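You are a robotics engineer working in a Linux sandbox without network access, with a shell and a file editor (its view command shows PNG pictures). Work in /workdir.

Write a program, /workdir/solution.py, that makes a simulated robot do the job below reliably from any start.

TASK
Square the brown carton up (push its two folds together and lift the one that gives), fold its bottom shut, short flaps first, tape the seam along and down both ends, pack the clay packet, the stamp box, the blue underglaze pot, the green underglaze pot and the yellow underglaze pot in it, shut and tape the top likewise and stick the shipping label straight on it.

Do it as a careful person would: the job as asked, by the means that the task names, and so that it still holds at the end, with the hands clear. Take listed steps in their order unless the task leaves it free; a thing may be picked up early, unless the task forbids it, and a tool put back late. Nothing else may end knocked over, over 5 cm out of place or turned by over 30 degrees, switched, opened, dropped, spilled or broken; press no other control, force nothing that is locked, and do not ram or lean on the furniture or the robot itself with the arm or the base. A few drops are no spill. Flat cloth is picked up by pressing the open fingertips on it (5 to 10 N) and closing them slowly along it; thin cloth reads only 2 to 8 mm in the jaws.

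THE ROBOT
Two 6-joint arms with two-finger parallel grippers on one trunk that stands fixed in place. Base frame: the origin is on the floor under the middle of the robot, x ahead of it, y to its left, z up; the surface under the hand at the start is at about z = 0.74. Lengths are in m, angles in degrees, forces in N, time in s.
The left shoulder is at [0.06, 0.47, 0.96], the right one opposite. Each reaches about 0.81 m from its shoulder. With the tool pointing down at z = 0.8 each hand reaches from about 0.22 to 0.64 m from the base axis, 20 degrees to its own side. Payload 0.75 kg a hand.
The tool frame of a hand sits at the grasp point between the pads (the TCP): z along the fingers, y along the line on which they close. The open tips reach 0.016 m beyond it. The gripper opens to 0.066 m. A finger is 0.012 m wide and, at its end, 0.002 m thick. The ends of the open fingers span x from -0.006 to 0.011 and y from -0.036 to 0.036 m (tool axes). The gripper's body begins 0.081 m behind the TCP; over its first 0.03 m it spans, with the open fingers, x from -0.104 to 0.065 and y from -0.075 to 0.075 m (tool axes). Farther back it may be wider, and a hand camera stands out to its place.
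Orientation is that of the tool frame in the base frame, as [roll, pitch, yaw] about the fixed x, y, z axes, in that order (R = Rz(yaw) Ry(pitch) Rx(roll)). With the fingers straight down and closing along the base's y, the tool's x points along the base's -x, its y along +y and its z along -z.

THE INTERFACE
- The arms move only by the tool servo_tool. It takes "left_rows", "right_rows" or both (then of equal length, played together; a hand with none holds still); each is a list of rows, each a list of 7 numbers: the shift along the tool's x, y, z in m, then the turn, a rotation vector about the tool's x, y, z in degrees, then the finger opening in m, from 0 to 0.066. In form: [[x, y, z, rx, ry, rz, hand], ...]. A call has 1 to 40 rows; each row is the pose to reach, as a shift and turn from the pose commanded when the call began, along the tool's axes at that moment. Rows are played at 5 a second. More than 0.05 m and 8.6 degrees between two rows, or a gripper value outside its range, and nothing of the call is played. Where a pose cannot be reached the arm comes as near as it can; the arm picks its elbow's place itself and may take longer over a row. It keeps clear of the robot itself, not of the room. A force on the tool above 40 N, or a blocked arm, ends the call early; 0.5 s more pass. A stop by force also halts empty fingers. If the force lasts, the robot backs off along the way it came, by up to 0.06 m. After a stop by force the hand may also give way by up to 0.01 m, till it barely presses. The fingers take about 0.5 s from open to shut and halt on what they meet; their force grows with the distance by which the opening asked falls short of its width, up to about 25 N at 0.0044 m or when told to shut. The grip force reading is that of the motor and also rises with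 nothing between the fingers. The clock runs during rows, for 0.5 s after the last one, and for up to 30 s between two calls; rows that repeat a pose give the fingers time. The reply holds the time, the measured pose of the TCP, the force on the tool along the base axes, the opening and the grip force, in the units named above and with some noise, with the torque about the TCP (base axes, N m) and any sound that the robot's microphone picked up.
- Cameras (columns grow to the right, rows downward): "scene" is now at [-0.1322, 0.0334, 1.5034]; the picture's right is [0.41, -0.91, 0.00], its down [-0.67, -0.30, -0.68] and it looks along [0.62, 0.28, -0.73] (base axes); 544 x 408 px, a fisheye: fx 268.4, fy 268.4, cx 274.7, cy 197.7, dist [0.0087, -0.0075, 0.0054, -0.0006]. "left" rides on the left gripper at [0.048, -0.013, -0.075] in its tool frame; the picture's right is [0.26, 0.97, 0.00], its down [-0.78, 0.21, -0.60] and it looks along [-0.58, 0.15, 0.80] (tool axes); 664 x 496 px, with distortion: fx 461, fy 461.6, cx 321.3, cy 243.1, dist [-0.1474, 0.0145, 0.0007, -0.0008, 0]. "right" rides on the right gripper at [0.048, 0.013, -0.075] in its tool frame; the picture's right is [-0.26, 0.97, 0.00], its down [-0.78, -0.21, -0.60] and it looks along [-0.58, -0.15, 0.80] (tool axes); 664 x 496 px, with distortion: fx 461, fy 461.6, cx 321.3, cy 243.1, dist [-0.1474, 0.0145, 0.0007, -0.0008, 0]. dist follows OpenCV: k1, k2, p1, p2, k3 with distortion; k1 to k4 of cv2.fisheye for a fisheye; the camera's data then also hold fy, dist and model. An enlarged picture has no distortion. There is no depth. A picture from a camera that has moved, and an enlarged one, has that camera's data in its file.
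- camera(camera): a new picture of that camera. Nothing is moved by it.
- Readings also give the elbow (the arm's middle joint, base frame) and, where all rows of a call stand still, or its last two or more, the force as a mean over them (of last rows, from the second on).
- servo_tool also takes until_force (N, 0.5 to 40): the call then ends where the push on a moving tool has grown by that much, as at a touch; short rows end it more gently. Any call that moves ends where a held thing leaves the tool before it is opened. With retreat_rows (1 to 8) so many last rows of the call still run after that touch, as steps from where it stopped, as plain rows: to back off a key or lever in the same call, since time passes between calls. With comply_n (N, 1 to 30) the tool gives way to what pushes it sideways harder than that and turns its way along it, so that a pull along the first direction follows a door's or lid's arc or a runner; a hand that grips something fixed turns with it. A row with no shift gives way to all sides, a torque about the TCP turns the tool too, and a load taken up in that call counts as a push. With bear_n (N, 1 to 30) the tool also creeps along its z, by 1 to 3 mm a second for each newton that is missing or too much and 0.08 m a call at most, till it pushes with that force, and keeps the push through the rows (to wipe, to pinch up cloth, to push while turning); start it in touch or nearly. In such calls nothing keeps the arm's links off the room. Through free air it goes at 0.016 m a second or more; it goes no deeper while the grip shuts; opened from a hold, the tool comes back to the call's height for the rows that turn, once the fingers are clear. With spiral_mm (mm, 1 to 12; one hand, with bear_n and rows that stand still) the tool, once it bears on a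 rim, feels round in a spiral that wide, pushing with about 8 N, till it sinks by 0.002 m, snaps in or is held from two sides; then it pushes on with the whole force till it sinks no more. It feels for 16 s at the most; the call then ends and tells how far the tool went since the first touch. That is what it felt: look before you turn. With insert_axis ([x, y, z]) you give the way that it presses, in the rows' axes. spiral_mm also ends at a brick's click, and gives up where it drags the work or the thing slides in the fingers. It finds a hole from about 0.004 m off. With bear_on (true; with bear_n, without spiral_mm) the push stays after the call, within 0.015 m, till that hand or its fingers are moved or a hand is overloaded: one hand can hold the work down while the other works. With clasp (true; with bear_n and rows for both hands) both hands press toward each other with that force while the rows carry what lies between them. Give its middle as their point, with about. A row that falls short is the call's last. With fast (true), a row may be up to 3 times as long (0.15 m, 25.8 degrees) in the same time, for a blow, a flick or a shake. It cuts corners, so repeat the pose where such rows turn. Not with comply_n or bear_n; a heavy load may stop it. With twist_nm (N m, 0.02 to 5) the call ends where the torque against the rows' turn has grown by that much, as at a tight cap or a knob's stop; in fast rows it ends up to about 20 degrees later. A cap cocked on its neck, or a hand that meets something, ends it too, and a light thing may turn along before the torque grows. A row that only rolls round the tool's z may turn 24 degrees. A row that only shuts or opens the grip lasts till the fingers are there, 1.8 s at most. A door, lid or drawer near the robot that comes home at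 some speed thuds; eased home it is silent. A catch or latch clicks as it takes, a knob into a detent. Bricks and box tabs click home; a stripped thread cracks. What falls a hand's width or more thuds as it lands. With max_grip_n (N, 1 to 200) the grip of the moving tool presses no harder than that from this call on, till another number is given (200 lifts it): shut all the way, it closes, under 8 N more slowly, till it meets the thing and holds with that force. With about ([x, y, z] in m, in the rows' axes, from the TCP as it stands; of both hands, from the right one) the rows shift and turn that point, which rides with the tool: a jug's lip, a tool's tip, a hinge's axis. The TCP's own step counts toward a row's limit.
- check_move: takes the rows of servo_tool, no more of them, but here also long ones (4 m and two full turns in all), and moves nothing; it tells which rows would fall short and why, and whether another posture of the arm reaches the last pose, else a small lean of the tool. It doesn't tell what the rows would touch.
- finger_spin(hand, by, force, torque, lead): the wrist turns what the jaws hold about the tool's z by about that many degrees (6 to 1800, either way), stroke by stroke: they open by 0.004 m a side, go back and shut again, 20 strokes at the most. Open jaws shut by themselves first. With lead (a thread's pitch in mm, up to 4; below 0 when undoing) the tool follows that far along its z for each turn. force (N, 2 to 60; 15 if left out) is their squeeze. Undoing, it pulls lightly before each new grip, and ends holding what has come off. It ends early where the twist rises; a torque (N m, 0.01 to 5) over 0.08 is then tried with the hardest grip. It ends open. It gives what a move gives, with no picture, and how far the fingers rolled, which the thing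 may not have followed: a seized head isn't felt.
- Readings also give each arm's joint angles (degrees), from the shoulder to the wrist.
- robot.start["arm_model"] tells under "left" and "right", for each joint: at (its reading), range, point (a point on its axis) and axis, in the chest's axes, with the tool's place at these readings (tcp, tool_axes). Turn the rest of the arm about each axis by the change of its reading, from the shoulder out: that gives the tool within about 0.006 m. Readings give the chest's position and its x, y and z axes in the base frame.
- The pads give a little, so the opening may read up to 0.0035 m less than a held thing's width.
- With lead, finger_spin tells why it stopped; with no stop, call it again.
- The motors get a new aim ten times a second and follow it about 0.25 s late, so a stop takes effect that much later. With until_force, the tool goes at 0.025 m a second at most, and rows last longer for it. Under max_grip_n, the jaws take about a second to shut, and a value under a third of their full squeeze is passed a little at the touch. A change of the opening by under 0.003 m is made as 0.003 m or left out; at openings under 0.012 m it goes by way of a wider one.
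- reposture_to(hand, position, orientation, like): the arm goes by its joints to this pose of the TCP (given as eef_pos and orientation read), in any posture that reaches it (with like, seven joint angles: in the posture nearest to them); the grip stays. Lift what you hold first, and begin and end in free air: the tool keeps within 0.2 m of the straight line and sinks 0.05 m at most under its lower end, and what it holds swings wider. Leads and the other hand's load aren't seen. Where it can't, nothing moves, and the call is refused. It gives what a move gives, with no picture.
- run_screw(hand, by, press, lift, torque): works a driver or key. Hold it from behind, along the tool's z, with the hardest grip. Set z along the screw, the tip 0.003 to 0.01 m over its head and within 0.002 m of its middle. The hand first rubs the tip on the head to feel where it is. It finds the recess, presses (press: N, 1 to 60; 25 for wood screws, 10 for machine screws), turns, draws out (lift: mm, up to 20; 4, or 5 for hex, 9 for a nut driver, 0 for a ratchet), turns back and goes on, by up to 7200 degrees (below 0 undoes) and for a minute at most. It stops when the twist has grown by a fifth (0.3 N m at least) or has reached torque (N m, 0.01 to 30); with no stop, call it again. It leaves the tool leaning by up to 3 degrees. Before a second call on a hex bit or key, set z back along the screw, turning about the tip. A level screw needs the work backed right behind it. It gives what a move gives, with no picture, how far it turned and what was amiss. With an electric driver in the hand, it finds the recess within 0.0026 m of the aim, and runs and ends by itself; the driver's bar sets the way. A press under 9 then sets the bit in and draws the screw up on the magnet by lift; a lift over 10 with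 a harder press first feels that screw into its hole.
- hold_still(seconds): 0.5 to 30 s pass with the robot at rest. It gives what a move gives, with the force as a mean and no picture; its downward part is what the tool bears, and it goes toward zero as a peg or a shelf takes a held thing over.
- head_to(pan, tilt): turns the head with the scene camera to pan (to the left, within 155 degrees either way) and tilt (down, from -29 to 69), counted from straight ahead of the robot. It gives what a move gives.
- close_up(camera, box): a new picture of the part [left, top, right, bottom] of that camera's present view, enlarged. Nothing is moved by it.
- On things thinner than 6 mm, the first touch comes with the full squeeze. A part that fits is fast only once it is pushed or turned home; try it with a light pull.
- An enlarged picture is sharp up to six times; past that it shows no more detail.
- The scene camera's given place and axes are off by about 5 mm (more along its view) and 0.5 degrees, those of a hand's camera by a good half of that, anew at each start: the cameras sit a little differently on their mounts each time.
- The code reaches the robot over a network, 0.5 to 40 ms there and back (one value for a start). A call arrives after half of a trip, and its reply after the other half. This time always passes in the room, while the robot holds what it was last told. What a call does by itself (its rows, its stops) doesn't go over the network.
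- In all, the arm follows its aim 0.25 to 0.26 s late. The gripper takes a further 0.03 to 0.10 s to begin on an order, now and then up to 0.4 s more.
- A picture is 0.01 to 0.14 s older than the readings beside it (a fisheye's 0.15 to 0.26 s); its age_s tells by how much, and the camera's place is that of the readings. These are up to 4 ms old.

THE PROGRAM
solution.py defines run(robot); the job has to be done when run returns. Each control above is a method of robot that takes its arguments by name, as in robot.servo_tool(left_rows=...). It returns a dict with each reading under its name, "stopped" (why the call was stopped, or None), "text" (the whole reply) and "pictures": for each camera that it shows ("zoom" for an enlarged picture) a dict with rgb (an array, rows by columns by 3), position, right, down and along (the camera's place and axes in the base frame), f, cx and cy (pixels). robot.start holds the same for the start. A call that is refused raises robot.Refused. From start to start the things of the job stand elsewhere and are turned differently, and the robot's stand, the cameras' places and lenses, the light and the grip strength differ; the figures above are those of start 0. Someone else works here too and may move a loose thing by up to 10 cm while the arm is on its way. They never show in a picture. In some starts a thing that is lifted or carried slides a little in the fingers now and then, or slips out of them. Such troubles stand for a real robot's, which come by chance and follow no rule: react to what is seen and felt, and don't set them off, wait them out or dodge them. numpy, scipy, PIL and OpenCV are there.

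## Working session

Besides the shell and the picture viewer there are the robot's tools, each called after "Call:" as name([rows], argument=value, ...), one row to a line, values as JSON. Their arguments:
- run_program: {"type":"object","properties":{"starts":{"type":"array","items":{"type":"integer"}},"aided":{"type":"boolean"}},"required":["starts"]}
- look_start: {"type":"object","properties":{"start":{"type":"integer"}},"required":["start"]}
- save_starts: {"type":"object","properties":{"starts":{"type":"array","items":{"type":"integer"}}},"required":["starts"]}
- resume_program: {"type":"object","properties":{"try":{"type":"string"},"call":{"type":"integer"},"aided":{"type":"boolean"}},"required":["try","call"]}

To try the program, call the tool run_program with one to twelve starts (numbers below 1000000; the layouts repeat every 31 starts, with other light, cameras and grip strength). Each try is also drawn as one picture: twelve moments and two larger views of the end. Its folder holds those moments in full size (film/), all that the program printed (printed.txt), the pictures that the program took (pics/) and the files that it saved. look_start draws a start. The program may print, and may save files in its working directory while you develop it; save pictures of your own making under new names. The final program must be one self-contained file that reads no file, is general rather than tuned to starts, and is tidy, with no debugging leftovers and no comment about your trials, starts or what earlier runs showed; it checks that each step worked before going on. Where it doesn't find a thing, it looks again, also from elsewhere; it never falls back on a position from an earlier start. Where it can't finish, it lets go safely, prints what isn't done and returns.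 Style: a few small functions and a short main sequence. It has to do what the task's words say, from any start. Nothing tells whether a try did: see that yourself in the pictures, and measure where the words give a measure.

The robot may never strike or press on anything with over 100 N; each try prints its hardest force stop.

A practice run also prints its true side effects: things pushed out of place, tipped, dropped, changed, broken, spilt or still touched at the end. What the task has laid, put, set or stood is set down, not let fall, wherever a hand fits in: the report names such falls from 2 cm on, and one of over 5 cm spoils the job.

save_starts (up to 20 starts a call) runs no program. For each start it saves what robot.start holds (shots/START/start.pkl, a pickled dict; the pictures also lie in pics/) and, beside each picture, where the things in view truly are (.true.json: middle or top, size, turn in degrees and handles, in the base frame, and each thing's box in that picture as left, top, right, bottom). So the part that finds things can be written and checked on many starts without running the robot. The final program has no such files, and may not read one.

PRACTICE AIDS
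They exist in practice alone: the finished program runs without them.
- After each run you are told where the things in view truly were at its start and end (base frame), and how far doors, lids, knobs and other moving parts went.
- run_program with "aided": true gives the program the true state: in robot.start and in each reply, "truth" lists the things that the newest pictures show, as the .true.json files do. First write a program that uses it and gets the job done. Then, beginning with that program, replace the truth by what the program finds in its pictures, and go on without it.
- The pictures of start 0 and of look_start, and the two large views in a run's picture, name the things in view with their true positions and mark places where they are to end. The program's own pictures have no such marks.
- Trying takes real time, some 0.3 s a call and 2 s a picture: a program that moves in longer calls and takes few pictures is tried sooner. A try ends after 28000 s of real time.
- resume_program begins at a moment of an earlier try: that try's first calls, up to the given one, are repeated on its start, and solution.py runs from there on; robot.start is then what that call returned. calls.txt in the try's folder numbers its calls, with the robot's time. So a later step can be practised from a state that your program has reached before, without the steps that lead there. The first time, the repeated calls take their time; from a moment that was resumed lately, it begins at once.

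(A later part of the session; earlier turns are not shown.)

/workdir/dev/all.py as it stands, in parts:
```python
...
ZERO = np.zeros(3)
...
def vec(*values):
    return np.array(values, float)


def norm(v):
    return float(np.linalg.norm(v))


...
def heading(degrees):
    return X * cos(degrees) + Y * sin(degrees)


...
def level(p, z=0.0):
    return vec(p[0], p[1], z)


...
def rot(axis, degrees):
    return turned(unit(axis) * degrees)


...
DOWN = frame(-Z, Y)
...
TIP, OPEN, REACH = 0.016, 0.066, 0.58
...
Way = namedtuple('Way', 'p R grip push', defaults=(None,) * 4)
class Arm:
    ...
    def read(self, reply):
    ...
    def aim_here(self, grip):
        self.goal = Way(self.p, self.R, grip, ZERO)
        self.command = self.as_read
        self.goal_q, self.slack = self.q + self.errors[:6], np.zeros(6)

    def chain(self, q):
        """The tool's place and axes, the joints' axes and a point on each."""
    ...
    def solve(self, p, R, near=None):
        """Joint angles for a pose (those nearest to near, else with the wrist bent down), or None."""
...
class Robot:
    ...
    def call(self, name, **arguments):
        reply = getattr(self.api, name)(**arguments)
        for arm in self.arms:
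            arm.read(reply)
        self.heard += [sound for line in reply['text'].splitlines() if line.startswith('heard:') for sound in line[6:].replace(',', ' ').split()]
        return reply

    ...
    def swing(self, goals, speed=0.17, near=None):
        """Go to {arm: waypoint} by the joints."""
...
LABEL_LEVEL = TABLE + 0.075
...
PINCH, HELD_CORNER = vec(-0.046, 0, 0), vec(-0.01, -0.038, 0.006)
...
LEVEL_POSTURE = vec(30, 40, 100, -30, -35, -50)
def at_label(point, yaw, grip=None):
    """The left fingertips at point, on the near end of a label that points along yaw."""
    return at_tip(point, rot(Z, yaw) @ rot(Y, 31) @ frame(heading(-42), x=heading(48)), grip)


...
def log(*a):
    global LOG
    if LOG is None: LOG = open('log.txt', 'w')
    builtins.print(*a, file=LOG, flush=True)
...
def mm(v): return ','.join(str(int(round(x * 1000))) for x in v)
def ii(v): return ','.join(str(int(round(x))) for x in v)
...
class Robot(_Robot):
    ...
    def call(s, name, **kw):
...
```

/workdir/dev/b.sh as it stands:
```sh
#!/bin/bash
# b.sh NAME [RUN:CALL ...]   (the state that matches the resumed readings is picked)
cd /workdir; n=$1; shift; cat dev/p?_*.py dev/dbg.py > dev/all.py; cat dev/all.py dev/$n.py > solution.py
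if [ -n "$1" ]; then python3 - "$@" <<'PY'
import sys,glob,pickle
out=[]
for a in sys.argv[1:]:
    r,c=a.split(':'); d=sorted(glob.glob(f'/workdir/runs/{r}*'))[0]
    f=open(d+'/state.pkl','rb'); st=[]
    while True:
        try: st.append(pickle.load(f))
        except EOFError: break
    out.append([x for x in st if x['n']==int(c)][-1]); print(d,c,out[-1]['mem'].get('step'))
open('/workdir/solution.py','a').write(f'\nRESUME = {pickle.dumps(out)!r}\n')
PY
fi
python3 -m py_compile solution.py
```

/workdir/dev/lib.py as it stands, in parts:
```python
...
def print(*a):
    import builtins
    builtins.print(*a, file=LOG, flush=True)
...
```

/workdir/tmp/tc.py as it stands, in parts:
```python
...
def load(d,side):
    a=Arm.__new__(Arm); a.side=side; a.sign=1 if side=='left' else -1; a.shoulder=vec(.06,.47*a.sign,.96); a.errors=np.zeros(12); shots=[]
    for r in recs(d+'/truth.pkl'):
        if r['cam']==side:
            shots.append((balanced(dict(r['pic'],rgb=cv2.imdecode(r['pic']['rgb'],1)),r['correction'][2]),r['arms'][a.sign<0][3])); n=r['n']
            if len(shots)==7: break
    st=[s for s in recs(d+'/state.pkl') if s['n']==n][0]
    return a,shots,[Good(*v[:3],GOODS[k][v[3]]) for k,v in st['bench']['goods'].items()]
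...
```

View /workdir/tmp/m.png

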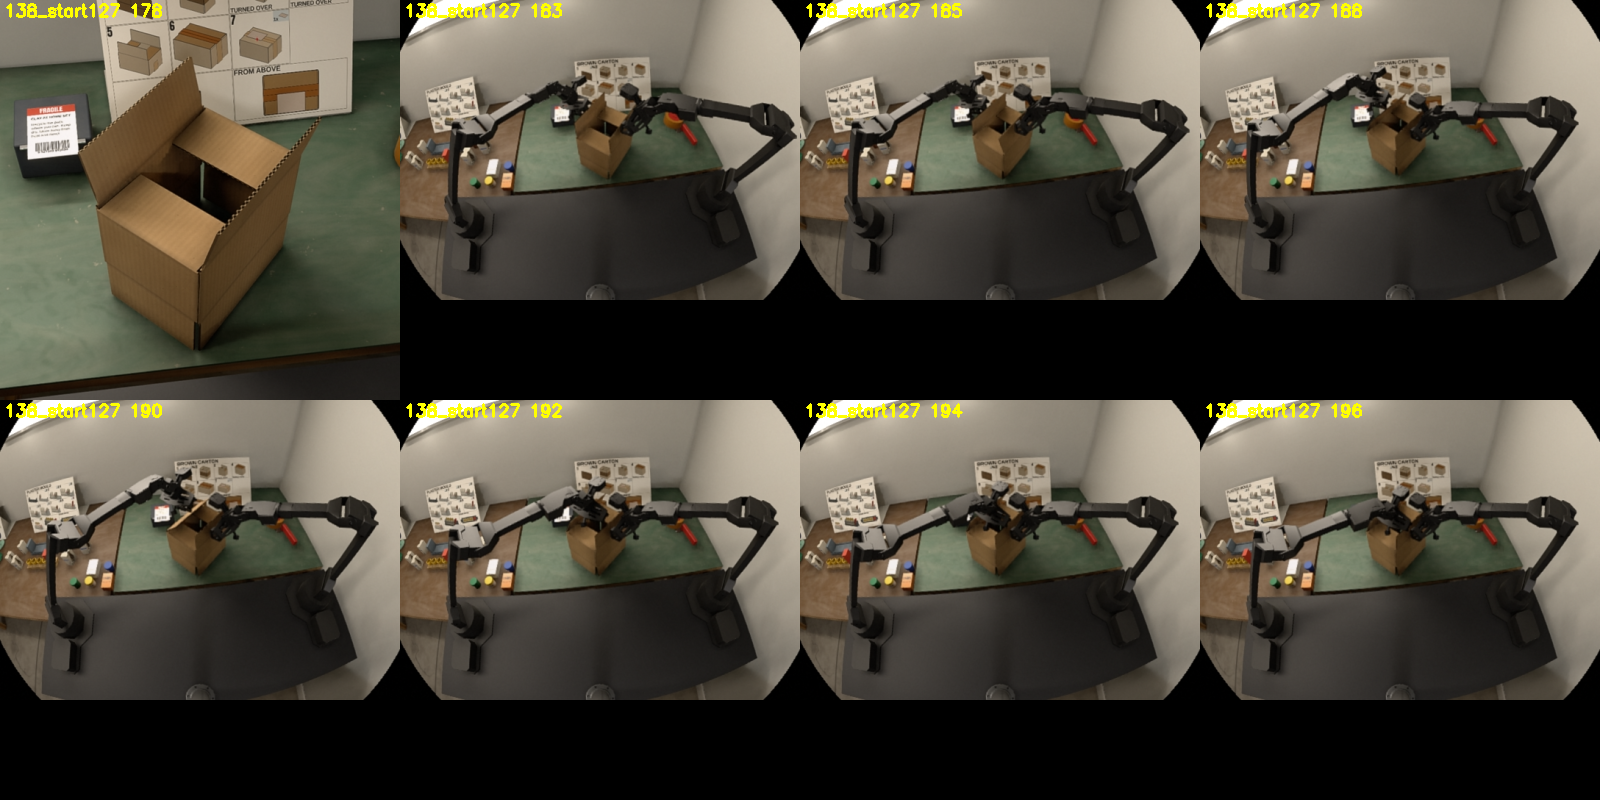

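```bash
cd /workdir; python3 - <<'E'
import glob,re
rows=[]
for f in sorted(glob.glob('runs/1[23]?_start*/log.txt')):
    s=open(f).read()
    for m in re.finditer(r'## long (\d+)\n((?:.*\n){1,8})',s):
        L=[l for l in m.group(2).split('\n') if re.match(r'\d+,\d+ -?\d+,-?\d+ l:',l)]
        if len(L)<3: continue
        g=lambda l:re.match(r'(\d+),(\d+) (-?\d+),(-?\d+) l:-?\d+,(-?\d+),\S+ r:-?\d+,(-?\d+)',l)
        a=[g(l) for l in L[:3]]
        if not all(a): continue
        a=[[int(x) for x in k.groups()] for k in a]
        rows.append((f.split('/')[1],a[0][2],a[1][0],a[1][4]-a[0][4],a[2][4]-a[0][4],re.search(r'fb=(-?\d+)',L[1]).group(1) if 'fb=' in L[1] else '?'))
import collections
print(len(rows)); print(sorted(collections.Counter(r[1] for r in rows).items()))
for r in rows:
    if r[4]>6 or r[1]<-10 or r[1]>3: print(r)
E
python3 dev/s.py 138 | sed 's/#[a-z0-9]*:[0-9]* //g' | grep 124; sed -n 360,385p dev/p1_sight.py; sed -n '/## clear/,/## open/p' runs/138_start124/log.txt | cut -c1-220
```

```text
80
[(-17, 1), (-12, 3), (-11, 5), (-10, 9), (-9, 8), (-8, 19), (-7, 10), (-6, 11), (-5, 5), (-4, 4), (-3, 4), (-2, 1)]
('122_start12', -10, 5, 12, 10, '32')
('122_start3', -12, 5, 5, 0, '31')
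('125_start12', -11, 5, 3, 3, '38')
('125_start16', -11, 5, 2, 0, '40')
('125_start3', -17, 4, 8, 3, '33')
('127_start16', -11, 5, 1, 2, '40')
('127_start8', -11, 5, 2, 1, '42')
('131_start53', -11, 5, 3, 1, '38')
('132_start53', -12, 5, 2, 2, '38')
('138_start127', -12, 5, 25, 56, '20')
138_start124 c28/35 c26/35 !51 fly>gets_through l the held thing left the to; !63 lift>gets_through l the held thing left the to; !109 lift>gets_through l the force on the tool chan; off L p597,138,794 e0,0,0 r0,0,0 f6,-4,3 w66 |; !119 lift>gets_through l the force on the tool chan; off L p599,137,793 e0,0,0 r0,0,0 f7,-4,4 w66 |; f f t36 o101 t92 bbb b bb g [True] b w17,16,16,16 b (0.003) bbbb b !377 lift>gets_through l the force on the tool chan; off L p415,452,789 e0,0,0 r0,0,0 f0,0,5 w66 |; bbbb bb b bb g [True] b w15,15,16,15 bb !jump 583 left 0 7,56,14,49,23,-116 3,40,77,-101,-59,2; !jump 584 left 0 6,46,64,85,50,-173 4,53,76,-94,-57,-11; !jump 586 left 0 6,47,64,85,50,-173 7,56,69,-95,-55,-5; !jump 587 left 0 6,48,65,85,50,-173 7,56,70,-94,-55,-7; !jump 589 left 0 6,48,65,85,50,-173 7,55,71,-94,-55,-7; !jump 590 left 0 6,48,66,85,51,-173 7,55,72,-93,-55,-8; !jump 592 left 0 6,48,67,85,51,-173 7,54,72,-94,-55,-8; !jump 593 left 0 7,49,68,85,51,-173 7,54,74,-93,-55,-9; !jump 595 left 0 7,49,68,85,51,-173 7,53,74,-93,-55,-9; !jump 596 left 0 7,50,69,85,51,-173 6,52,76,-93,-55,-9; !jump 598 left 0 38,61,19,52,46,-122 42,40,72,-96,-39,10; !jump 601 left 0 39,61,22,53,51,-122 42,42,67,80,40,-164; bb stuck 2,29 -0.8 0.72; 
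    return np.array(gains) / (0.25 * 0.25 * picture['f'] / norm(faces[0, 0, 0] - picture['position'])) ** 2


def refined(score, guess, spread):
    """The numbers, about spread from the guess, with the best score(many numbers, gap) as the edges' gap narrows."""
    random, middle, scatter = np.random.default_rng(0), np.zeros(len(guess)), np.eye(len(guess)) * 4
    for gap in np.geomspace(0.009, 0.0018, 22):
        tries = random.multivariate_normal(middle, scatter, 240)
        best = tries[np.argsort(0.005 * np.log1p(tries ** 2).sum(axis=1) - score(guess + tries * spread, gap))[:24]]
        scatter = 0.5 * scatter + 0.5 * (best - middle).T @ (best - middle) / len(best)
        middle = best.mean(axis=0)
    return guess + middle * spread


def fit_carton(picture, faces_of, guess, spread):
    """The numbers at which faces_of(numbers) is most like the picture, and how well its edges show there."""
    image = features(picture, 'taped card')

    def score(numbers, gap):
        faces = faces_of(numbers)
        return edge_fit(picture, image, faces, gap) + outline_fit(picture, image, faces) * gap * 50

    numbers = refined(score, guess, spread)
    return numbers, edge_fit(picture, image, faces_of(numbers[None]), 0.0018)[0]


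## clear 42
   seen blue pot ('-3,1,0', 0, np.float64(0.78), 0.046)
   grip 0.0391
   ! 51 persist>clear_the_table>shift>fly>gets_through stopped in row 5 (left hand): the held thing left the tool; the commanded pose is now the measured one
51 L p274,538,803 e0,0,0 r0,0,0 f0,0,2 w13 q-17,2,146,0,31,-21 |
   seen clay packet ('-2,3,0', 1, np.float64(0.61), 0.038)
   grip 0.0518
   ! 63 persist>clear_the_table>shift>pick>lift>gets_through stopped in row 5 (left hand): the held thing left the tool; the commanded pose is now the measured one
63 L p501,229,884 e0,0,0 r0,0,0 f0,0,-2 w24 q29,34,74,0,71,-38 |
   seen clay packet ('-3,2,0', 1, np.float64(0.63), 0.038)
   grip 0.0518
   down L p355,541,770 e0,1,1 r0,0,1 f0,0,4 w52 q-13,18,131,0,30,-16 |
   seen green pot ('-2,4,0', 0, np.float64(0.73), 0.046)
   grip 0.0391
   down L p434,540,775 e-1,0,-1 r0,0,0 f-1,0,3 w39 q-10,27,113,0,40,-13 |
   seen yellow pot ('-2,2,0', 0, np.float64(0.8), 0.046)
   grip 0.039
   down L p333,451,775 e-2,1,-1 r0,0,0 f-2,2,1 w39 q4,14,137,0,28,2 |
   seen stamp box ('-2,-1,0', -1, np.float64(0.79), 0.032)
   ! 109 persist>clear_the_table>shift>pick>lift>gets_through stopped in row 4 (left hand): the force on the tool changed by as much as was asked; the commanded pose now lies on the row's line, as far along as the tool g
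109 L p597,138,794 e0,0,0 r0,0,0 f6,-4,3 w66 q29,60,44,10,60,-68 |
   off L p597,138,794 e0,0,0 r0,0,0 f6,-4,3 w66 q29,60,44,10,60,-68 |
   seen stamp box ('-2,0,0', 0, np.float64(0.78), 0.032)
   ! 119 persist>clear_the_table>shift>pick>lift>gets_through stopped in row 4 (left hand): the force on the tool changed by as much as was asked; the commanded pose now lies on the row's line, as far along as the tool g
119 L p599,137,793 e0,0,0 r0,0,0 f7,-4,4 w66 q29,61,44,10,60,-67 |
   off L p599,137,793 e0,0,0 r0,0,0 f7,-4,4 w66 q29,61,44,10,60,-67 |
   seen stamp box ('-2,0,0', 0, np.float64(0.78), 0.032)
   grip 0.052
   down L p414,450,768 e-1,0,-1 r0,0,0 f-3,0,6 w49 q4,21,127,-2,21,2 |
## open 136
```

```bash
cd /workdir; cat dev/p5_items.py
```

```text
# ---------------------------------------------------------------- the goods

CARRY_HEIGHT, PARKED = TABLE + 0.14, 0.345

# The way of each just over the carton's floor (along the seam, across it); it pushes the one before to the end wall.
# The flat goods lie at the ends, so that the short flaps have room to fold in.
PACKING = {'clay packet': [(-0.042, 0.014)],
           'stamp box': [(0.03, 0.016), (-0.029, 0.016), (0.05, 0.016)],
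           'blue pot': [(-0.014, 0.016), (0.033, 0.016), (0.025, 0.049)],
           'green pot': [(-0.016, 0.005), (-0.033, 0.014), (-0.027, 0.032)],
           'yellow pot': [(0.018, 0)]}

# Points on the outside of the open hand (tool axes): the fingers, the rail and the two cameras.
HAND_POINTS = np.array([(x, y * side, z) for side in (1, -1) for x, y, z in (
    (0, 0.036, 0.016), (0, 0.046, -0.012), (0, 0.056, -0.04), (0.02, 0.075, -0.07), (-0.02, 0.075, -0.07),
    (0.065, 0.025, -0.063), (-0.104, 0.025, -0.096))])

# How a hand takes a good: its closing line turned from the good's width, its lean about that line, and its roll.
Grasp = namedtuple('Grasp', 'arm twist lean roll')


def grasp_way(grasp, good, grip=None):
    toward = azimuth(good.p - grasp.arm.shoulder)
    closing = heading(toward + 90 + wrap(good.yaw + grasp.twist - toward - 90, 180))
    R = rot(closing, grasp.lean) @ rot(np.cross(Z, closing), grasp.roll) @ frame(-Z, closing)
    return Way(level(good.p, TABLE + good.kind.grasp), R, grip)


def within_reach(arm, way):
    return arm.reaches(way) and arm.reaches(way._replace(p=level(way.p, CARRY_HEIGHT)))


def choose_grasp(bench, name, arms):
    """The most upright grasp that is within reach and keeps clear of the neighbours."""
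    good, blocks, pot = bench.goods[name], bench.blocks(name), is_round(bench.goods[name].kind)

    def awkwardness(g):
        return abs(g.lean) + 3 * abs(g.roll) + (0 if pot else 1.5 * abs(g.twist)) + 35 * arms.index(g.arm)

    options = product(arms, range(-90, 90, 15) if pot else range(-16, 17, 8), range(-40, 41, 5), [0] if pot else range(-16, 17, 4))
    best, lowest = None, np.inf
    for grasp in sorted(map(Grasp._make, options), key=awkwardness):
        if awkwardness(grasp) > lowest:
            break
        way = grasp_way(grasp, good)
        if within_reach(grasp.arm, way):
            crowding = max(0, 0.012 - clearance(way.p + HAND_POINTS @ way.R.T, blocks))
            cost = awkwardness(grasp) + 3000 * crowding + 2 * abs(way.R[0, 1])
            if cost < lowest:
                best, lowest = grasp, cost
    if best is None:
        raise Failure(f'the {name} is out of reach')
    return best


def travel(bot, arm, way, height):
    """Up to that height, and on it to over way."""
    if arm.goal.p[2] < height - 0.005:
        bot.fly({arm: arm.touch(level(arm.goal.p, height) + arm.goal.R @ Z * TIP, arm.goal.R)})
    bot.swing({arm: way._replace(p=level(way.p, height))})


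def holds(arm, kind):
    return -0.008 < arm.width - kind.width < 0.005


def look_closely(bot, arm, way, name, good, height):
    travel(bot, arm, way, height)
    bot.fly({arm: Way(way.p - way.R @ vec(-0.012, 0, 0.04) + Z * abs(way.R[2, 0]) * 0.03)})
    seen = fit_good(bot.picture(arm), GOODS[name], [good], 0.02, good.kind)
    log('   seen', name, seen and (mm(seen.p - good.p), round(seen.yaw - good.yaw), round(seen.score, 2), seen.kind.height))
    return seen


def lift(bot, arm, way, kind, height):
    """Close the jaws at way. True if they come up with a thing of that kind."""
    bot.fly({arm: way._replace(p=way.p - way.R @ Z * 0.04)}, 0.1)
    if not bot.gets_through({arm: way}, 0.06, until_force=22) or norm(arm.p - way.p) > 0.012:
        log('   off', arm)
        return False
    arm.trim(0.5)
    bot.move({arm: [Way(grip=0)] * 6}, max_grip_n=18)
    log('   grip', arm.width)
    if not holds(arm, kind):
        return False
    arm.hold(kind.weight, ZERO, ZERO)
    drawn = way.p - way.R @ Z * 0.04
    bot.move({arm: [Way(drawn), Way(level(drawn, height))]}, 0.12)
    return holds(arm, kind)


def let_go(bot, arm, opening, height):
    arm.hold(0, ZERO, ZERO)
    bot.move({arm: [Way(grip=opening)] * 3}, max_grip_n=200)
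    bot.fly({arm: arm.touch(level(arm.goal.p, height) + arm.goal.R @ Z * TIP, arm.goal.R, None, ZERO)}, 0.12)


def pick(bot, bench, name, arms, height):
    """The grasp, and how far the hand found the good from where the head's camera sees it."""
    for attempt in range(8):
        good, grasp = bench.goods[name], choose_grasp(bench, name, arms)
        arm, way = grasp.arm, grasp_way(grasp, good, OPEN)
        seen = look_closely(bot, arm, way, name, good, height) or (attempt > 1 and good)
        if seen and (seen.kind is not good.kind or norm(seen.p - good.p) > 0.016):
            bench.goods[name] = seen
        elif seen and lift(bot, arm, Way(level(seen.p, way.p[2]), rot(Z, seen.yaw - good.yaw) @ way.R), good.kind, height):
            return grasp, seen.p - good.p
        else:
            let_go(bot, arm, OPEN, height)
            bot.rest(arm)
            bench.see_good(name)
    raise Failure(f'the {name} cannot be picked up')


def set_down(bot, arm, kind, point, height):
    for _ in range(3):
        if bot.gets_through({arm: Way(point - Z * 0.002)}, 0.04, until_force=14) or arm.p[2] < point[2] + 0.013:
            break
    log('   down', arm)
    let_go(bot, arm, kind.width + 0.008, height)


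def look_for_dropped(bot, bench, name):
    for arm in bot.arms:
        if arm.weight:
            bench.goods[name] = bench.goods[name]._replace(p=level(arm.p, TABLE))
            let_go(bot, arm, OPEN, max(arm.p[2], TOP_UP + 0.12))
            bot.rest(arm)
    bench.see_good(name)


def parking_spots(bench):
    """Along the near edge, to the left of where the carton will be handled."""
    for y in (0.54, 0.45, 0.36, 0.63):
        near = max(0.275, bench.near + (0.035 if y < bench.left + 0.04 else -0.08))
        yield from (vec(x, y, TABLE) for x in np.arange(near, bench.near + 0.25, 0.01))


def handover_spots(bench):
    """Beside the flat carton, the nearest to the left arm first."""
    spots = [vec(x, y, TABLE) for x in np.arange(bench.near + 0.05, 0.56, 0.02) for y in np.arange(-0.14, 0.16, 0.02)]
    flat = Block(bench.flat.p, bench.flat.yaw, 0.38, 0.26, 0.01)
    return sorted((p for p in spots if clearance(p, [flat]) > 0.05), key=lambda p: norm(p - bench.bot.left.shoulder))


def choose_spot(bench, name, grasp, held):
    """A free spot, and the waypoint that stands the good on it."""
    arm, kind, blocks = grasp.arm, bench.goods[name].kind, bench.blocks(name)
    room = np.array([(x * 0.053, y * (kind.length / 2 + 0.015), 0.01) for x, y in product(np.linspace(-1, 1, 7), repeat=2)])
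    upright = rot(held[:, 1] * (1, 1, 0), grasp.lean) @ frame(-Z, held[:, 1])
    parking = product((90, -90, 0, 180), parking_spots(bench)) if arm.sign > 0 else []
    nearer = ((azimuth(held[:, 1]) + turn, spot) for spot in handover_spots(bench) for turn in (0, 20, -20, 40, -40))
    for yaw, spot in chain(parking, nearer):
        way = Way(level(spot, TABLE + kind.grasp), rot(Z, yaw - azimuth(held[:, 1])) @ upright)
        if within_reach(arm, way) and clearance(spot + room @ rot(Z, -yaw), blocks) > 0:
            return Good(spot, yaw, 1, kind), way
    raise Failure(f'there is no room for the {name}')


def shift(bot, bench, name):
    """Carry one of the goods to a parking spot, or with the right hand to where the left one reaches it."""
    grasp, _ = pick(bot, bench, name, bot.arms, CARRY_HEIGHT)
    arm = grasp.arm
    good, way = choose_spot(bench, name, grasp, arm.goal.R)
    travel(bot, arm, way, CARRY_HEIGHT)
    bot.fly({arm: Way(way.p + Z * 0.02)}, 0.1)
    set_down(bot, arm, good.kind, way.p, CARRY_HEIGHT)
    bench.goods[name] = good
    if good.p[1] < PARKED:
        bot.rest(arm)
        bench.see_good(name)


def clear_the_table(bot, bench):
    """Stand the goods aside, the nearest to the left arm first."""
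    for _ in range(12):
        waiting = [name for name, good in bench.goods.items() if good.p[1] < PARKED]
        if not waiting:
            return
        name = min(waiting, key=lambda name: norm(bench.goods[name].p - bot.left.shoulder))
        try:
            shift(bot, bench, name)
        except Dropped:
            look_for_dropped(bot, bench, name)
        except Blocked:
            bot.back_off(*bot.arms)
            bench.see_good(name)
    raise Failure('the goods cannot be stood aside')


def reach_in(bot, path):
    """Lower the left hand's load at the first point, if it can, and take it along path; higher, if it catches."""
    left = bot.left
    if not bot.gets_through({left: Way(path[0] + Z * 0.07)}, 0.12):
        return False
    left.trim()
    if not bot.gets_through({left: Way(path[0] + Z * 0.013)}, 0.05) or left.p[2] > path[0][2] + 0.025:
        log('   on top', left)
        return False
    for up in (0.02, 0.028):
        bot.gets_through({left: [Way(point + Z * up) for point in path for _ in range(3)]}, 0.05)
        log('   in', left)
        if norm((left.p - path[-1])[:2]) < 0.014:
            break
    return True


def pack(bot, bench, name):
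    left, height = bot.left, TOP_UP + 0.12
    bench.see_good(name)
    _, offset = pick(bot, bench, name, [left], height)
    kind = bench.goods[name].kind
    for aside in ((0, 0), (0.012, -0.008), (-0.012, -0.008)):
        box = bench.see_box(LAID_OUT, -50, free=())
        path = [level(box.top + offset * 0.8 + box.t * t + box.s * s, TABLE + 0.01 + kind.grasp) for t, s in PACKING[name]]
        path[0] += box.t * aside[0] + box.s * aside[1]
        travel(bot, left, Way(path[0], frame(-Z, x=-box.s)), height)
        if reach_in(bot, path):
            return set_down(bot, left, kind, path[-1], height)
    if left.p[2] > TOP_UP - 0.02:
        raise Failure(f'the {name} does not go into the carton')
    bot.move({left: Way(left.p)})
    let_go(bot, left, kind.width + 0.008, height)


def pack_all(bot, bench):
    """The left hand packs, while the right one holds the carton by a flap."""
    for name, _ in product(PACKING, range(4)):
        try:
            if name in bench.goods:
                pack(bot, bench, name)
                del bench.goods[name]
        except Dropped:
            if clearance(level(bot.left.p, TABLE), [Block(bench.box.top, azimuth(bench.box.t), LENGTH, WIDTH, HEIGHT)]) < -0.01:
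                let_go(bot, bot.left, bench.goods.pop(name).kind.width, TOP_UP + 0.12)
            else:
                look_for_dropped(bot, bench, name)
        except Blocked:
            bot.back_off(bot.left)
    if bench.goods:
        raise Failure('the goods keep slipping')
    let_go_of_short_flaps(bot, [bot.right], bench.box, 50)
```

```bash
cd /workdir; sed -n '/## label/,$p' runs/138_start124/log.txt | cut -c1-200; sed -n 1,80p dev/p6_label.py; grep -l "jump" runs/1[23]?_start*/log.txt | tr '\n' ' '
```

```text
## label 565
   score 0.119 92,93,87,92
568 box 439,-107,851 139 skew 1 err 2,2 0,-2 92,93,87,92 bt=90 rt=90
   L ('695,202,815', -113.0, 0, [0.814, 0.816], 'tool', '17,-5,31') tip 672,219,837 e 15,0,10 w 0
   L ('695,202,815', -113.0, 0, [0.814, 0.816], 'tool', '81,-100,105') tip 640,233,969 e 14,1,4 w 0
   L ('695,202,815', -113.0, 0, [0.814, 0.816], 'tool', '313,-136,-188') tip 481,-87,965 e 31,-8,10 w 0
   label None
   score 0.119 92,94,87,93
580 box 439,-107,851 139 skew 1 err 2,1 0,-1 92,94,87,93 bt=90 rt=90
   ! jump 583 left 0 7,56,14,49,23,-116 3,40,77,-101,-59,2
   ! jump 584 left 0 6,46,64,85,50,-173 4,53,76,-94,-57,-11
   L ('695,202,815', -113.0, 0, [0.814, 0.816], 'tool', '23,-120,63') tip 701,234,948 e 42,14,119 w 300
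   ! jump 586 left 0 6,47,64,85,50,-173 7,56,69,-95,-55,-5
   ! jump 587 left 0 6,48,65,85,50,-173 7,56,70,-94,-55,-7
   L ('695,202,815', -113.0, 0, [0.814, 0.816], 'tool', '23,-104,62') tip 697,234,934 e 43,12,106 w 300
   ! jump 589 left 0 6,48,65,85,50,-173 7,55,71,-94,-55,-7
   ! jump 590 left 0 6,48,66,85,51,-173 7,55,72,-93,-55,-8
   L ('695,202,815', -113.0, 0, [0.814, 0.816], 'tool', '25,-86,60') tip 691,232,918 e 42,8,90 w 300
   ! jump 592 left 0 6,48,67,85,51,-173 7,54,72,-94,-55,-8
   ! jump 593 left 0 7,49,68,85,51,-173 7,54,74,-93,-55,-9
   L ('695,202,815', -113.0, 0, [0.814, 0.816], 'tool', '27,-66,57') tip 685,230,902 e 41,4,74 w 300
   ! jump 595 left 0 7,49,68,85,51,-173 7,53,74,-93,-55,-9
   ! jump 596 left 0 7,50,69,85,51,-173 6,52,76,-93,-55,-9
   L ('695,202,815', -113.0, 0, [0.814, 0.816], 'tool', '100,-129,128') tip 645,242,1013 e 36,2,48 w 300
   ! jump 598 left 0 38,61,19,52,46,-122 42,40,72,-96,-39,10
   L ('695,202,815', -113.0, 0, [0.814, 0.816], 'tool', '301,-169,-178') tip 547,-98,1013 e 96,-19,58 w 300
   label None
   ! jump 601 left 0 39,61,22,53,51,-122 42,42,67,80,40,-164
   score 0.116 92,92,87,93
603 box 439,-107,851 139 skew 1 err 2,2 0,-2 92,92,87,93 bt=90 rt=90
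   L ('697,201,826', -113.0, 1, [0.815, 0.837], 'tool', '23,19,30') tip 659,219,829 e 2,0,2 w 2
   L ('655,218,929', -113.0, 44, [0.892, 0.967], 'tool', '27,-9,34') tip 627,233,959 e 1,1,-6 w 2
   L ('475,-100,920', -131.0, 45, [0.882, 0.958], 'tool', '27,-11,32') tip 453,-80,951 e 3,-1,-3 w 2
   label ('-3,0,-220', np.float64(2.9), np.float64(0.82))
   L ('473,-101,922', -131.0, 44, [0.884, 0.959], 'tool', '27,-11,32') tip 451,-81,953 e 2,-1,-1 w 2
   label ('-2,0,-220', np.float64(2.4), np.float64(0.82))
   L ('455,-85,864', -131.0, 0, [0.854, 0.874], 'tool', '24,17,29') tip 424,-57,868 e 2,-1,5 w 2
   L ('453,-83,855', -131.0, 0, [0.854, 0.856], 'tool', '101,-46,114') tip 372,-12,972 e -2,2,-3 w 143
   score 0.163 99,85,99,90
632 box 438,-105,851 140 skew 1 err 2,1 0,-1 99,85,99,90 bt=90 rt=90
   L ('452,-83,855', -131.0, 0, [0.854, 0.855], 'tool', '-152,-548,222') tip 300,469,1067 e 0,-1,3 w 660
   stuck 2,29 -0.8 0.72


# ---------------------------------------------------------------- the label

# In the label's axes, whose x points away from the hand: where it is pinched, and its corner as it hangs.
PINCH, HELD_CORNER = vec(-0.046, 0, 0), vec(-0.01, -0.038, 0.006)
# How far beside the seam its middle belongs.
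LABEL_OFFSET = 0.028
# The sag of its corner makes the hanging label look turned by up to so many degrees.
SAG_TWIST = 12
# The joint angles near which the left hand lies level.
LEVEL_POSTURE = vec(30, 40, 100, -30, -35, -50)


def at_label(point, yaw, grip=None):
    """The left fingertips at point, on the near end of a label that points along yaw."""
    return at_tip(point, rot(Z, yaw) @ rot(Y, 31) @ frame(heading(-42), x=heading(48)), grip)


def take_label(bot, label):
    """Lift and pinch the end that overhangs the feeder; jaws that stay apart have the feeder between them."""
    left, point, back = bot.left, level(label.p, LABEL_LEVEL) + rot(Z, label.yaw) @ PINCH, -heading(label.yaw - 42)
    bot.swing({left: at_label(point + back * 0.04 + Z * 0.13, label.yaw, 0.03)}, near=LEVEL_POSTURE)
    bot.fly({left: at_label(point + back * 0.04 + Z * 0.008, label.yaw)}, 0.1)
    for _ in range(4):
        bot.move({left: [at_label(point + sloped(heading(label.yaw), -75) * up, label.yaw, grip) for up, grip in
                         ((0.002, 0.03), (0.006, 0.02), (0.01, 0.012), (0.013, 0.012), *[(0.013, 0)] * 4)]}, 0.04)
        bot.zoom(point, .1); lab(bot)
        if left.width < 0.003:
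            break
        bot.move({left: [Way(grip=0.03)] * 3})
        point = point - heading(label.yaw) * 0.005
    shifts = [Z * up - heading(label.yaw) * back for up, back in ((0.04, 0.01), (0.15, 0.03))]
    bot.move({left: [at_label(point + shift, label.yaw) for shift in shifts]}, 0.05)
    lab(bot)


def aim_label(bot, middle, yaw):
    """Hold the label over middle. The place and the yaw to aim at, to have it there; None if the hand is empty."""
    aim = Place(middle, yaw)
    for _ in range(2):
        hover = rot(Z, yaw) @ vec(-0.01, 0, 0.1)
        bot.swing({bot.left: at_label(aim.p + hover, aim.yaw)}, 0.1, LEVEL_POSTURE)
        bot.call('hold_still', seconds=1)
        corner = middle + hover + rot(Z, yaw) @ HELD_CORNER
        seen = find_held_label(bot.zoom(corner, 0.1), corner, yaw)
        lab(bot); log('   label', seen and (mm((seen.p - corner) @ rot(Z, yaw)), round(seen.yaw - yaw, 1), round(seen.score, 2)))
        if not seen:
            return None
        across, twist = heading(yaw + 90), seen.yaw - yaw
        aim = Place(aim.p - across * (across @ (seen.p - corner)), aim.yaw - twist * (abs(twist) > SAG_TWIST))
    return aim


def lay_label(bot, box, middle, aim):
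    """Let the free end touch first, draw the held end back and down, and leave the label under the right hand."""
    left, right = bot.arms

    def held(along, up, grip=None):
        return at_label(aim.p + box.t * along + Z * up, aim.yaw, grip)

    def dab(along, up=0.0):
        return right.touch(middle + box.t * along + Z * up, frame(sloped(box.t, 70), y=box.s), 0.042, -Z * 7 * (up == 0))

    bot.move({left: [held(0.012, 0.065), held(0.028, 0.045), held(0.04, 0.022), held(0.046, 0.008)]}, 0.03)
    bot.zoom(middle, .13); lab(bot)
    bot.swing({right: dab(-0.02, 0.08)})
    bot.fly({right: dab(-0.02, 0.02)})
    bot.move({right: [dab(-0.02, 0.001), dab(-0.02)]}, 0.04)
    bot.move({left: [held(0.046, 0.012, 0.014)] * 3})
    bot.move({left: held(0.08, 0.014)}, 0.03)
    bot.fly({left: held(0.11, 0.12)})
    bot.zoom(middle, .13); lab(bot)
    last = -0.02
    for along in (0.002, 0.024, 0.046, -0.044):
        step = [dab(last, 0.001), dab(last, 0.018), dab(along, 0.018), dab(along, 0.001)]
        bot.move({right: step + [dab(along)] * 2}, 0.05)
        last = along
    bot.move({right: [dab(last, 0.001), dab(last, 0.06)]})

runs/125_start16/log.txt runs/138_start124/log.txt 
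```

```bash
cd /workdir; cat > tmp/qs.py <<'E'
import pickle,sys,glob,numpy as np
d,side,a,b=sys.argv[1],sys.argv[2],int(sys.argv[3]),int(sys.argv[4])
f=open(glob.glob(f'runs/{d}')[0]+'/state.pkl','rb')
while 1:
    try: s=pickle.load(f)
    except EOFError: break
    if a<=s['n']<=b: A=s[side]; print(s['n'],np.round(A['q']).astype(int),np.round(A['goal_q']).astype(int),np.round((A['p']-A['goal'][0])*1000).astype(int),np.round(A['p']*1000).astype(int))
print(np.round(A['errors'][:6],1))
E
python3 tmp/qs.py 138_start124 left 568 612; python3 - <<'E'
import pickle,glob,numpy as np,re
for d in sorted(glob.glob('runs/13[148]_start*')):
    s=open(d+'/log.txt').read(); m=re.search(r'## label (\d+)',s)
    if not m: continue
    n0=int(m.group(1)); f=open(d+'/state.pkl','rb'); S=[]
    while 1:
        try: x=pickle.load(f)
        except EOFError: break
        if x['n']>n0 and x['left']['goal_q'][4]<0: print(d[5:],x['n']-n0,np.round(x['left']['q']).astype(int),np.round(x['left']['errors'][3:6],1)); break
E
```

```text
568 [  0 -23 109   0  93  -2] [  0 -22 109   0  94   0] [-4  1  0] [ 296  471 1080]
569 [  0 -23 109   0  93  -2] [   3   39   77 -102  -60    5] [-4  1  0] [ 296  471 1080]
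570 [  2  16  89 -52   1  -8] [  3  52  77 -94 -58 -12] [ 49 183 153] [ 680  454 1104]
571 [  3  52  71 -90 -49  -6] [  7  56  69 -95 -55  -5] [61 21 42] [692 292 871]
572 [  8  56  66 -94 -54  -5] [  7  56  69 -95 -55  -5] [15  0 10] [666 233 843]
573 [  8  56  66 -94 -54  -5] [   6   35   79 -102  -57    7] [15  0 10] [666 233 843]
574 [   7   37   76 -102  -56    7] [ 43  40  72 -99 -41  13] [14  1  4] [634 247 975]
575 [  42   44   63 -105  -41   19] [ 43  40  72 -99 -41  13] [31 -8 10] [480 -72 971]
576 [  42   44   63 -105  -41   19] [ 43  40  72 -99 -41  13] [31 -8 10] [480 -72 971]
577 [  42   44   63 -105  -41   19] [  41   43   54 -114  -47   34] [31 -8 10] [480 -72 971]
578 [  41   44   52 -116  -48   33] [  0 -22 109   0  94   0] [7 1 1] [ 488  -71 1027]
579 [ 28  21  73 -67  -1  10] [  0 -22 109   0  94   0] [ 349 -300  103] [ 649  170 1183]
580 [ 28  21  73 -67  -1  10] [  0 -22 109   0  94   0] [ 349 -300  103] [ 649  170 1183]
581 [ 28  21  73 -67  -1  10] [   3   39   77 -102  -60    5] [ 349 -300  103] [ 649  170 1183]
582 [   7   57   14   48   22 -118] [  3  52  77 -94 -58 -12] [174  53 235] [ 805  324 1187]
583 [   7   47   64   85   48 -175] [  7  56  69 -95 -55  -5] [ 64 -22 130] [695 248 959]
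584 [   7   47   64   84   49 -175] [   6   47   64   85   50 -173] [ 42  14 119] [693 247 953]
585 [   7   47   64   84   49 -175] [  7  56  69 -95 -55  -5] [ 42  14 119] [693 247 953]
586 [   7   48   64   84   49 -175] [  7  55  71 -94 -55  -7] [ 40  13 108] [691 246 942]
587 [   7   48   65   84   49 -176] [   6   48   65   85   50 -173] [ 43  12 106] [690 247 939]
588 [   7   48   65   84   49 -176] [  7  55  71 -94 -55  -7] [ 43  12 106] [690 247 939]
589 [   7   49   66   84   50 -175] [  7  54  72 -94 -55  -8] [39 10 93] [685 245 927]
590 [   7   49   66   84   50 -175] [   6   48   67   85   51 -173] [42  8 90] [684 245 924]
591 [   7   49   66   84   50 -175] [  7  54  72 -94 -55  -8] [42  8 90] [684 245 924]
592 [   7   49   67   85   50 -175] [  7  53  74 -93 -55  -9] [37  7 77] [679 243 910]
593 [   7   50   68   85   50 -176] [   7   49   68   85   51 -173] [41  4 74] [678 243 907]
594 [   7   50   68   85   50 -176] [  7  53  74 -93 -55  -9] [41  4 74] [678 243 907]
595 [   7   50   68   85   50 -175] [   5   32   85 -101  -57    4] [35  2 58] [672 241 892]
596 [   6   33   74   74   53 -159] [ 41  40  72 -92 -37   7] [36  2 48] [ 638  256 1019]
597 [  38   61   18   51   45 -124] [ 43  40  72 -99 -41  13] [ 97 -14  72] [ 576  -70 1047]
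598 [  40   61   21   52   50 -124] [  39   61   22   53   51 -122] [ 97 -19  58] [ 546  -83 1019]
599 [  40   61   21   52   50 -124] [  39   61   22   53   51 -122] [ 96 -19  58] [ 545  -83 1019]
600 [  40   61   21   52   50 -124] [  40   50   46   73   35 -151] [ 96 -19  58] [ 545  -83 1019]
601 [  40   55   32   60   35 -138] [  0 -22 109   0  94   0] [27  2 28] [ 570  -81 1052]
602 [  0 -23 110   1  92  -2] [  0 -22 109   0  94   0] [-3 -2 -1] [ 297  468 1079]
603 [  0 -23 110   1  92  -2] [  0 -22 109   0  94   0] [-3 -2 -1] [ 297  468 1079]
604 [  0 -23 110   1  92  -2] [   3   39   77 -102  -60    5] [-3 -2 -1] [ 297  468 1079]
605 [   4   39   77 -103  -60    3] [  3  52  77 -94 -58 -12] [-2  0 -6] [629 270 945]
606 [  4  53  76 -95 -59 -13] [  7  56  69 -95 -55  -5] [ 0 -2 -1] [631 269 828]
607 [  8  56  68 -96 -56  -7] [  7  56  69 -95 -55  -5] [2 0 2] [653 233 836]
608 [  8  56  68 -96 -56  -7] [   6   36   78 -102  -57    7] [2 0 2] [653 233 836]
609 [   6   37   78 -103  -58    5] [ 43  40  72 -99 -41  13] [ 1  1 -6] [621 246 966]
610 [  43   41   71 -101  -41   12] [ 43  40  72 -99 -41  13] [ 3 -1 -3] [452 -65 958]
611 [  43   41   71 -101  -41   12] [ 43  40  72 -99 -41  13] [ 3 -1 -3] [452 -65 958]
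612 [  43   41   71 -101  -41   12] [ 43  40  72 -99 -41  13] [ 3 -1 -3] [452 -65 958]
[-0.4 -0.4  0.3  0.5  1.   2.1]
131_start29 2 [ -2 -23 109   2  94  -1] [-1.2 -0.4 -0.1]
131_start34 2 [  0 -23 109  -1  92   0] [ 2.5  1.7 -0.2]
131_start35 2 [ -1 -23 109   1  93  -5] [0.3 0.2 4.2]
131_start36 2 [ -1 -23 109   2  90  -3] [-0.7  4.   2.1]
131_start37 2 [  1 -23 108  -3  94   0] [ 4.4  0.1 -0.8]
131_start38 2 [ -2 -23 109   3  92  -2] [-2.   1.3  0.8]
131_start40 2 [ -3 -23 110   4  95  -2] [-2.4 -2.8  0.8]
131_start41 2 [ -1 -24 110   2  93  -4] [-0.7  0.7  3.2]
131_start43 8 [  0 -23 109  -1  94  -3] [ 2.2 -0.7  2.7]
131_start51 2 [  0 -23 109   1  92  -3] [0.6 1.4 2. ]
131_start52 2 [ -1 -23 108   0  96  -4] [ 0.8 -1.8  3.5]
131_start53 2 [ -2 -23 108   3  95   1] [-1.6 -1.9 -2.7]
134_start100 2 [ -1 -23 109   3  92  -1] [-2.1  1.5  0.5]
134_start101 2 [ -2 -23 110   1  93   0] [-0.1 -0.  -1.7]
134_start102 2 [ -3 -23 109   4  96  -2] [-2.4 -2.8  0.4]
134_start103 2 [  0 -24 110   2  93  -3] [-0.8  0.8  3. ]
134_start104 2 [ -2 -23 109   2  94  -1] [-1.2 -1.5  0.2]
134_start94 2 [  0 -23 109   0  93  -2] [1.9 0.5 0.9]
134_start95 2 [  0 -23 109  -1  92   5] [ 2.5  0.6 -5.4]
134_start96 2 [  1 -23 108  -1  92  -1] [ 2.6  1.9 -0.2]
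134_start97 2 [ -2 -24 110   1  93  -5] [0.3 0.3 3.4]
134_start98 2 [ -1 -24 110   2  89  -3] [-0.7  4.   1.7]
134_start99 2 [  1 -23 109  -3  93   0] [ 4.3 -0.1 -0.9]
138_start117 4 [ -1 -24 110   1  96  -5] [-0.9 -2.5  4.9]
138_start118 4 [ -2 -24 110   4  95  -3] [-4.1 -1.5  2.8]
138_start119 4 [  0 -23 110  -2  93   1] [ 2.2  0.8 -1.4]
138_start120 4 [  0 -23 109  -1  96  -2] [ 1.5 -2.   1.9]
138_start121 4 [ -1 -23 110   2  93  -2] [-2.3  0.1  2.2]
138_start122 4 [ -1 -23 109   1  94   0] [-1.2 -0.6  0.2]
138_start123 4 [  0 -23 109   0  94  -4] [0.4 0.2 4.3]
138_start124 4 [  0 -23 109   0  93  -2] [0.5 1.  2.1]
138_start125 4 [  0 -23 109  -2  93  -1] [2.  0.5 1. ]
138_start126 4 [  0 -23 109  -2  93   5] [ 2.6  1.1 -5.3]
138_start128 4 [ -1 -23 110   0  93  -4] [0.3 0.5 3.9]
```

```bash
cd /workdir; python3 - <<'E'
import pickle,glob,numpy as np,re,collections
C=collections.Counter(); big=[]
for d in sorted(glob.glob('runs/13[1248]_start*')):
    f=open(d+'/state.pkl','rb'); last=None
    while 1:
        try: x=pickle.load(f)
        except EOFError: break
        if last:
            for k in('left','right'):
                if x[k]['q'][4]*last[k]['q'][4]<0: C[x['mem'].get('step'),k]+=1
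                e=np.linalg.norm(x[k]['p']-x[k]['goal'][0])
                if e>.04 and np.linalg.norm(last[k]['p']-last[k]['goal'][0])<.04: big.append((d[5:],x['n'],x['mem'].get('step'),k,round(e,3),np.round(x[k]['q']).astype(int).tolist()))
        last=x
print(C); print(*big,sep='\n')
E
cat > dev/e60.py <<'E'
def main(b):
    B=b.bench; label=B.label
    left, point, back = b.left, level(label.p, LABEL_LEVEL) + rot(Z, label.yaw) @ PINCH, -heading(label.yaw - 42)
    b.swing({left: at_label(point + back * 0.04 + Z * 0.13, label.yaw, 0.03)}, near=LEVEL_POSTURE)
    log(b.last['text'],b.last['stopped'])
E
dev/b.sh e60 138_start124:569
```

```text
Counter({('label', 'left'): 85, ('cal', 'left'): 4})
('131_start43', 503, 'long2', 'left', np.float64(0.046), [32, 50, 42, 40, 67, -76])
('132_start75', 533, 'label', 'left', np.float64(0.36), [35, 1, 108, -78, -2, 9])
('132_start75', 533, 'label', 'right', np.float64(0.267), [22, 15, 67, 19, 94, 53])
('138_start121', 549, 'label', 'left', np.float64(0.187), [17, 13, 103, -44, 1, -19])
('138_start124', 570, 'label', 'left', np.float64(0.243), [2, 16, 89, -52, 1, -8])
('138_start124', 579, 'label', 'left', np.float64(0.471), [28, 21, 73, -67, -1, 10])
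/workdir/runs/138_start124 569 label
```

Call:
resume_program(try="138_start124", call=569, aided=true)

```text
start 124: the program ran to its end; ended at 1155 s after 1 calls; force stops 0; side effects: none; picture: runs/139_start124/film.png
truly, at the start (base frame, m): brown carton middle [0.505, -0.125, 0.742], turned -101.0 degrees; clay packet middle [0.501, 0.227, 0.759], turned 25.0 degrees; brown carton inside top [0.457, -0.115, 0.818], turned -101.0 degrees; stamp box middle [0.595, 0.136, 0.756], turned 179.0 degrees; blue underglaze pot middle [0.381, 0.132, 0.763], turned 164.0 degrees; green underglaze pot middle [0.59, 0.282, 0.763], turned 2.0 degrees; yellow underglaze pot middle [0.491, 0.107, 0.763], turned -40.0 degrees; shipping label middle [0.692, 0.205, 0.815], turned -115.0 degrees; brown carton front bottom flap middle [0.413, -0.107, 0.742], turned to 0.0 degrees (shut 90.0, open 0.0); brown carton left bottom flap middle [0.424, -0.073, 0.748], turned to 0.0 degrees (shut 90.0, open 0.0); brown carton back bottom flap middle [0.386, -0.255, 0.751], turned to 0.0 degrees (shut 90.0, open 0.0); brown carton left wall middle [0.512, -0.09, 0.748], turned to 2.0 degrees (shut 90.0, open 0.0); brown carton back wall middle [0.478, -0.272, 0.751], turned to 178.0 degrees (shut 90.0, open 0.0); brown carton left top flap middle [0.6, -0.107, 0.748], turned to 0.0 degrees (shut 90.0, open 0.0); brown carton front top flap middle [0.598, -0.142, 0.742], turned to 0.0 degrees (shut 90.0, open 0.0); brown carton back top flap middle [0.57, -0.289, 0.751], turned to 0.0 degrees (shut 90.0, open 0.0)
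truly, at the end (base frame, m): brown carton middle [0.485, -0.048, 0.797], turned -41.0 degrees; clay packet middle [0.508, -0.144, 0.766], turned 142.0 degrees; stamp box middle [0.391, -0.034, 0.763], turned -37.0 degrees; blue underglaze pot middle [0.446, -0.048, 0.769], turned -149.0 degrees; green underglaze pot middle [0.476, -0.088, 0.768], turned 58.0 degrees; yellow underglaze pot middle [0.427, -0.097, 0.766], turned 11.0 degrees; shipping label middle [0.695, 0.202, 0.815], turned -113.0 degrees; label feeder middle [0.719, 0.192, 0.777], turned -113.0 degrees; middle mould piece middle [0.6, 0.528, 0.779], turned -85.0 degrees; pressure block middle [0.645, 0.615, 0.775], turned -86.0 degrees; middle mould piece middle [0.535, 0.613, 0.779], turned -98.0 degrees; brown carton front top flap middle [0.46, -0.077, 0.853], turned to 90.3 degrees (shut 90.0, open 0.0); brown carton back top flap middle [0.415, -0.14, 0.853], turned to 90.2 degrees (shut 90.0, open 0.0); brown carton back wall middle [0.39, -0.169, 0.797], turned to 92.5 degrees (shut 90.0, open 0.0); brown carton left top flap middle [0.382, -0.06, 0.849], turned to 90.8 degrees (shut 90.0, open 0.0); brown carton front bottom flap middle [0.46, -0.077, 0.742], turned to 90.0 degrees (shut 90.0, open 0.0)
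truly, parts that move: brown carton front bottom flap turns from 90 (shut) to 0 (open) degrees: 0 at the start, -30.2 to 90.4 on the way, 90 at the end; brown carton left bottom flap turns from 90 (shut) to 0 (open) degrees: 0 at the start, -3.5 to 147.3 on the way, 89.7 at the end; brown carton back bottom flap turns from 90 (shut) to 0 (open) degrees: 0 at the start, -30 to 90.5 on the way, 90 at the end; brown carton left wall turns from 90 (shut) to 0 (open) degrees: 2 at the start, 2 to 135 on the way, 87.5 at the end; brown carton back wall turns from 90 (shut) to 0 (open) degrees: 178 at the start, 45 to 178 on the way, 92.5 at the end; brown carton left top flap turns from 90 (shut) to 0 (open) degrees: 0 at the start, -84.8 to 150 on the way, 90.8 at the end; brown carton front top flap turns from 90 (shut) to 0 (open) degrees: 0 at the start, -126.4 to 90.4 on the way, 90.3 at the end; brown carton back top flap turns from 90 (shut) to 0 (open) degrees: 0 at the start, -30.6 to 90.4 on the way, 90.2 at the end
```

```bash
cd /workdir; cat runs/139_start124/log.txt
```

```text
570 L p633,269,944 e2,-1,-7 r0,1,0 f-7,1,1 w30 q4,40,75,-103,-61,4 |
t: 1154.5
left_eef_pos: [0.6292, 0.2642, 0.941]
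left_orientation: [114.6, 19.3, 27.6]
left_contact_force: [-7.3, 0.7, 0.6]
left_torque: [-0.04, -0.05, 0.06]
left_width: 0.0296
left_finger_force: 0.0
left_joint angles: [3.6, 40.5, 0.0, 75.2, -103.3, -60.7, 3.5]
left_elbow: [0.3, 0.455, 1.1499]
right_eef_pos: [0.2969, -0.4732, 1.0816]
right_orientation: [-178.9, 1.7, 179.2]
right_contact_force: [2.6, 0.2, 1.2]
right_torque: [0.0, -0.01, 0.07]
right_width: 0.0659
right_finger_force: 0.0
right_joint angles: [0.2, -24.0, 0.0, 109.7, -1.2, 92.8, 0.9]
right_elbow: [-0.0081, -0.47, 1.2577]
left joints allow a turn about the tool's z of: [180.0, -170.0]
chest position: [0.0001, -0.0002, 0.96]
chest axes: [[1.0, 0.0, 0.0], [0.0, 1.0, 0.0], [0.0, 0.0, 1.0]]
head pan, tilt: [-8.1, 52.0] None
```

```bash
cd /workdir; cat > dev/e60.py <<'E'
def main(b):
    b.quiet=True
    B=b.bench; label=B.label; L=b.left
    point, back = level(label.p, LABEL_LEVEL) + rot(Z, label.yaw) @ PINCH, -heading(label.yaw - 42)
    def rp(way,near):
        q=L.solve(way.p,way.R,near); p,R=L.chain(q-L.errors[:6])[:2]; t=b.last.get('t',0)
        try: r=b.call('reposture_to',hand='left',position=[float(x) for x in p],orientation=[float(x) for x in Rotation.from_matrix(R).as_euler('xyz',degrees=True)],like=[float(x) for x in np.insert(q-L.errors[:6],2,0)])
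        except b.api.Refused as e: log('REFUSED',e); return
        L.aim_here(L.goal.grip); L.command=(p,R); log('rp',round(r['t']-t,1),ii(q),L,mm(L.p-way.p),r['stopped'],[l for l in r['text'].split('\n') if not l.startswith(('t:','left_','right_','chest','head','truth'))])
    rest=Way(vec(0.3,0.47,1.08),DOWN,OPEN,ZERO)
    for k in range(2):
        way=at_label(point + back * 0.04 + Z * (0.13+.01*k), label.yaw+8*k, 0.03)
        rp(way,LEVEL_POSTURE); b.swing({L:way},near=LEVEL_POSTURE); log('  then',L)
        if k: b.swing({L:at_label(vec(.37,-.01,1.01),-42)},near=LEVEL_POSTURE)
        rp(rest,None); b.swing({L:rest}); log('  then',L)
    for k in range(14):
        way=at_label(point + back * 0.04 + Z * (0.13+.002*k), label.yaw, 0.03)
        for w,near in((way,LEVEL_POSTURE),(rest,None)):
            b.swing({L:w},near=near); log(k,L)
            if norm(L.p-L.goal.p)>.03: log(b.last['text'],b.last['stopped']); return
E
dev/b.sh e60 138_start124:569
```

```text
/workdir/runs/138_start124 569 label
```

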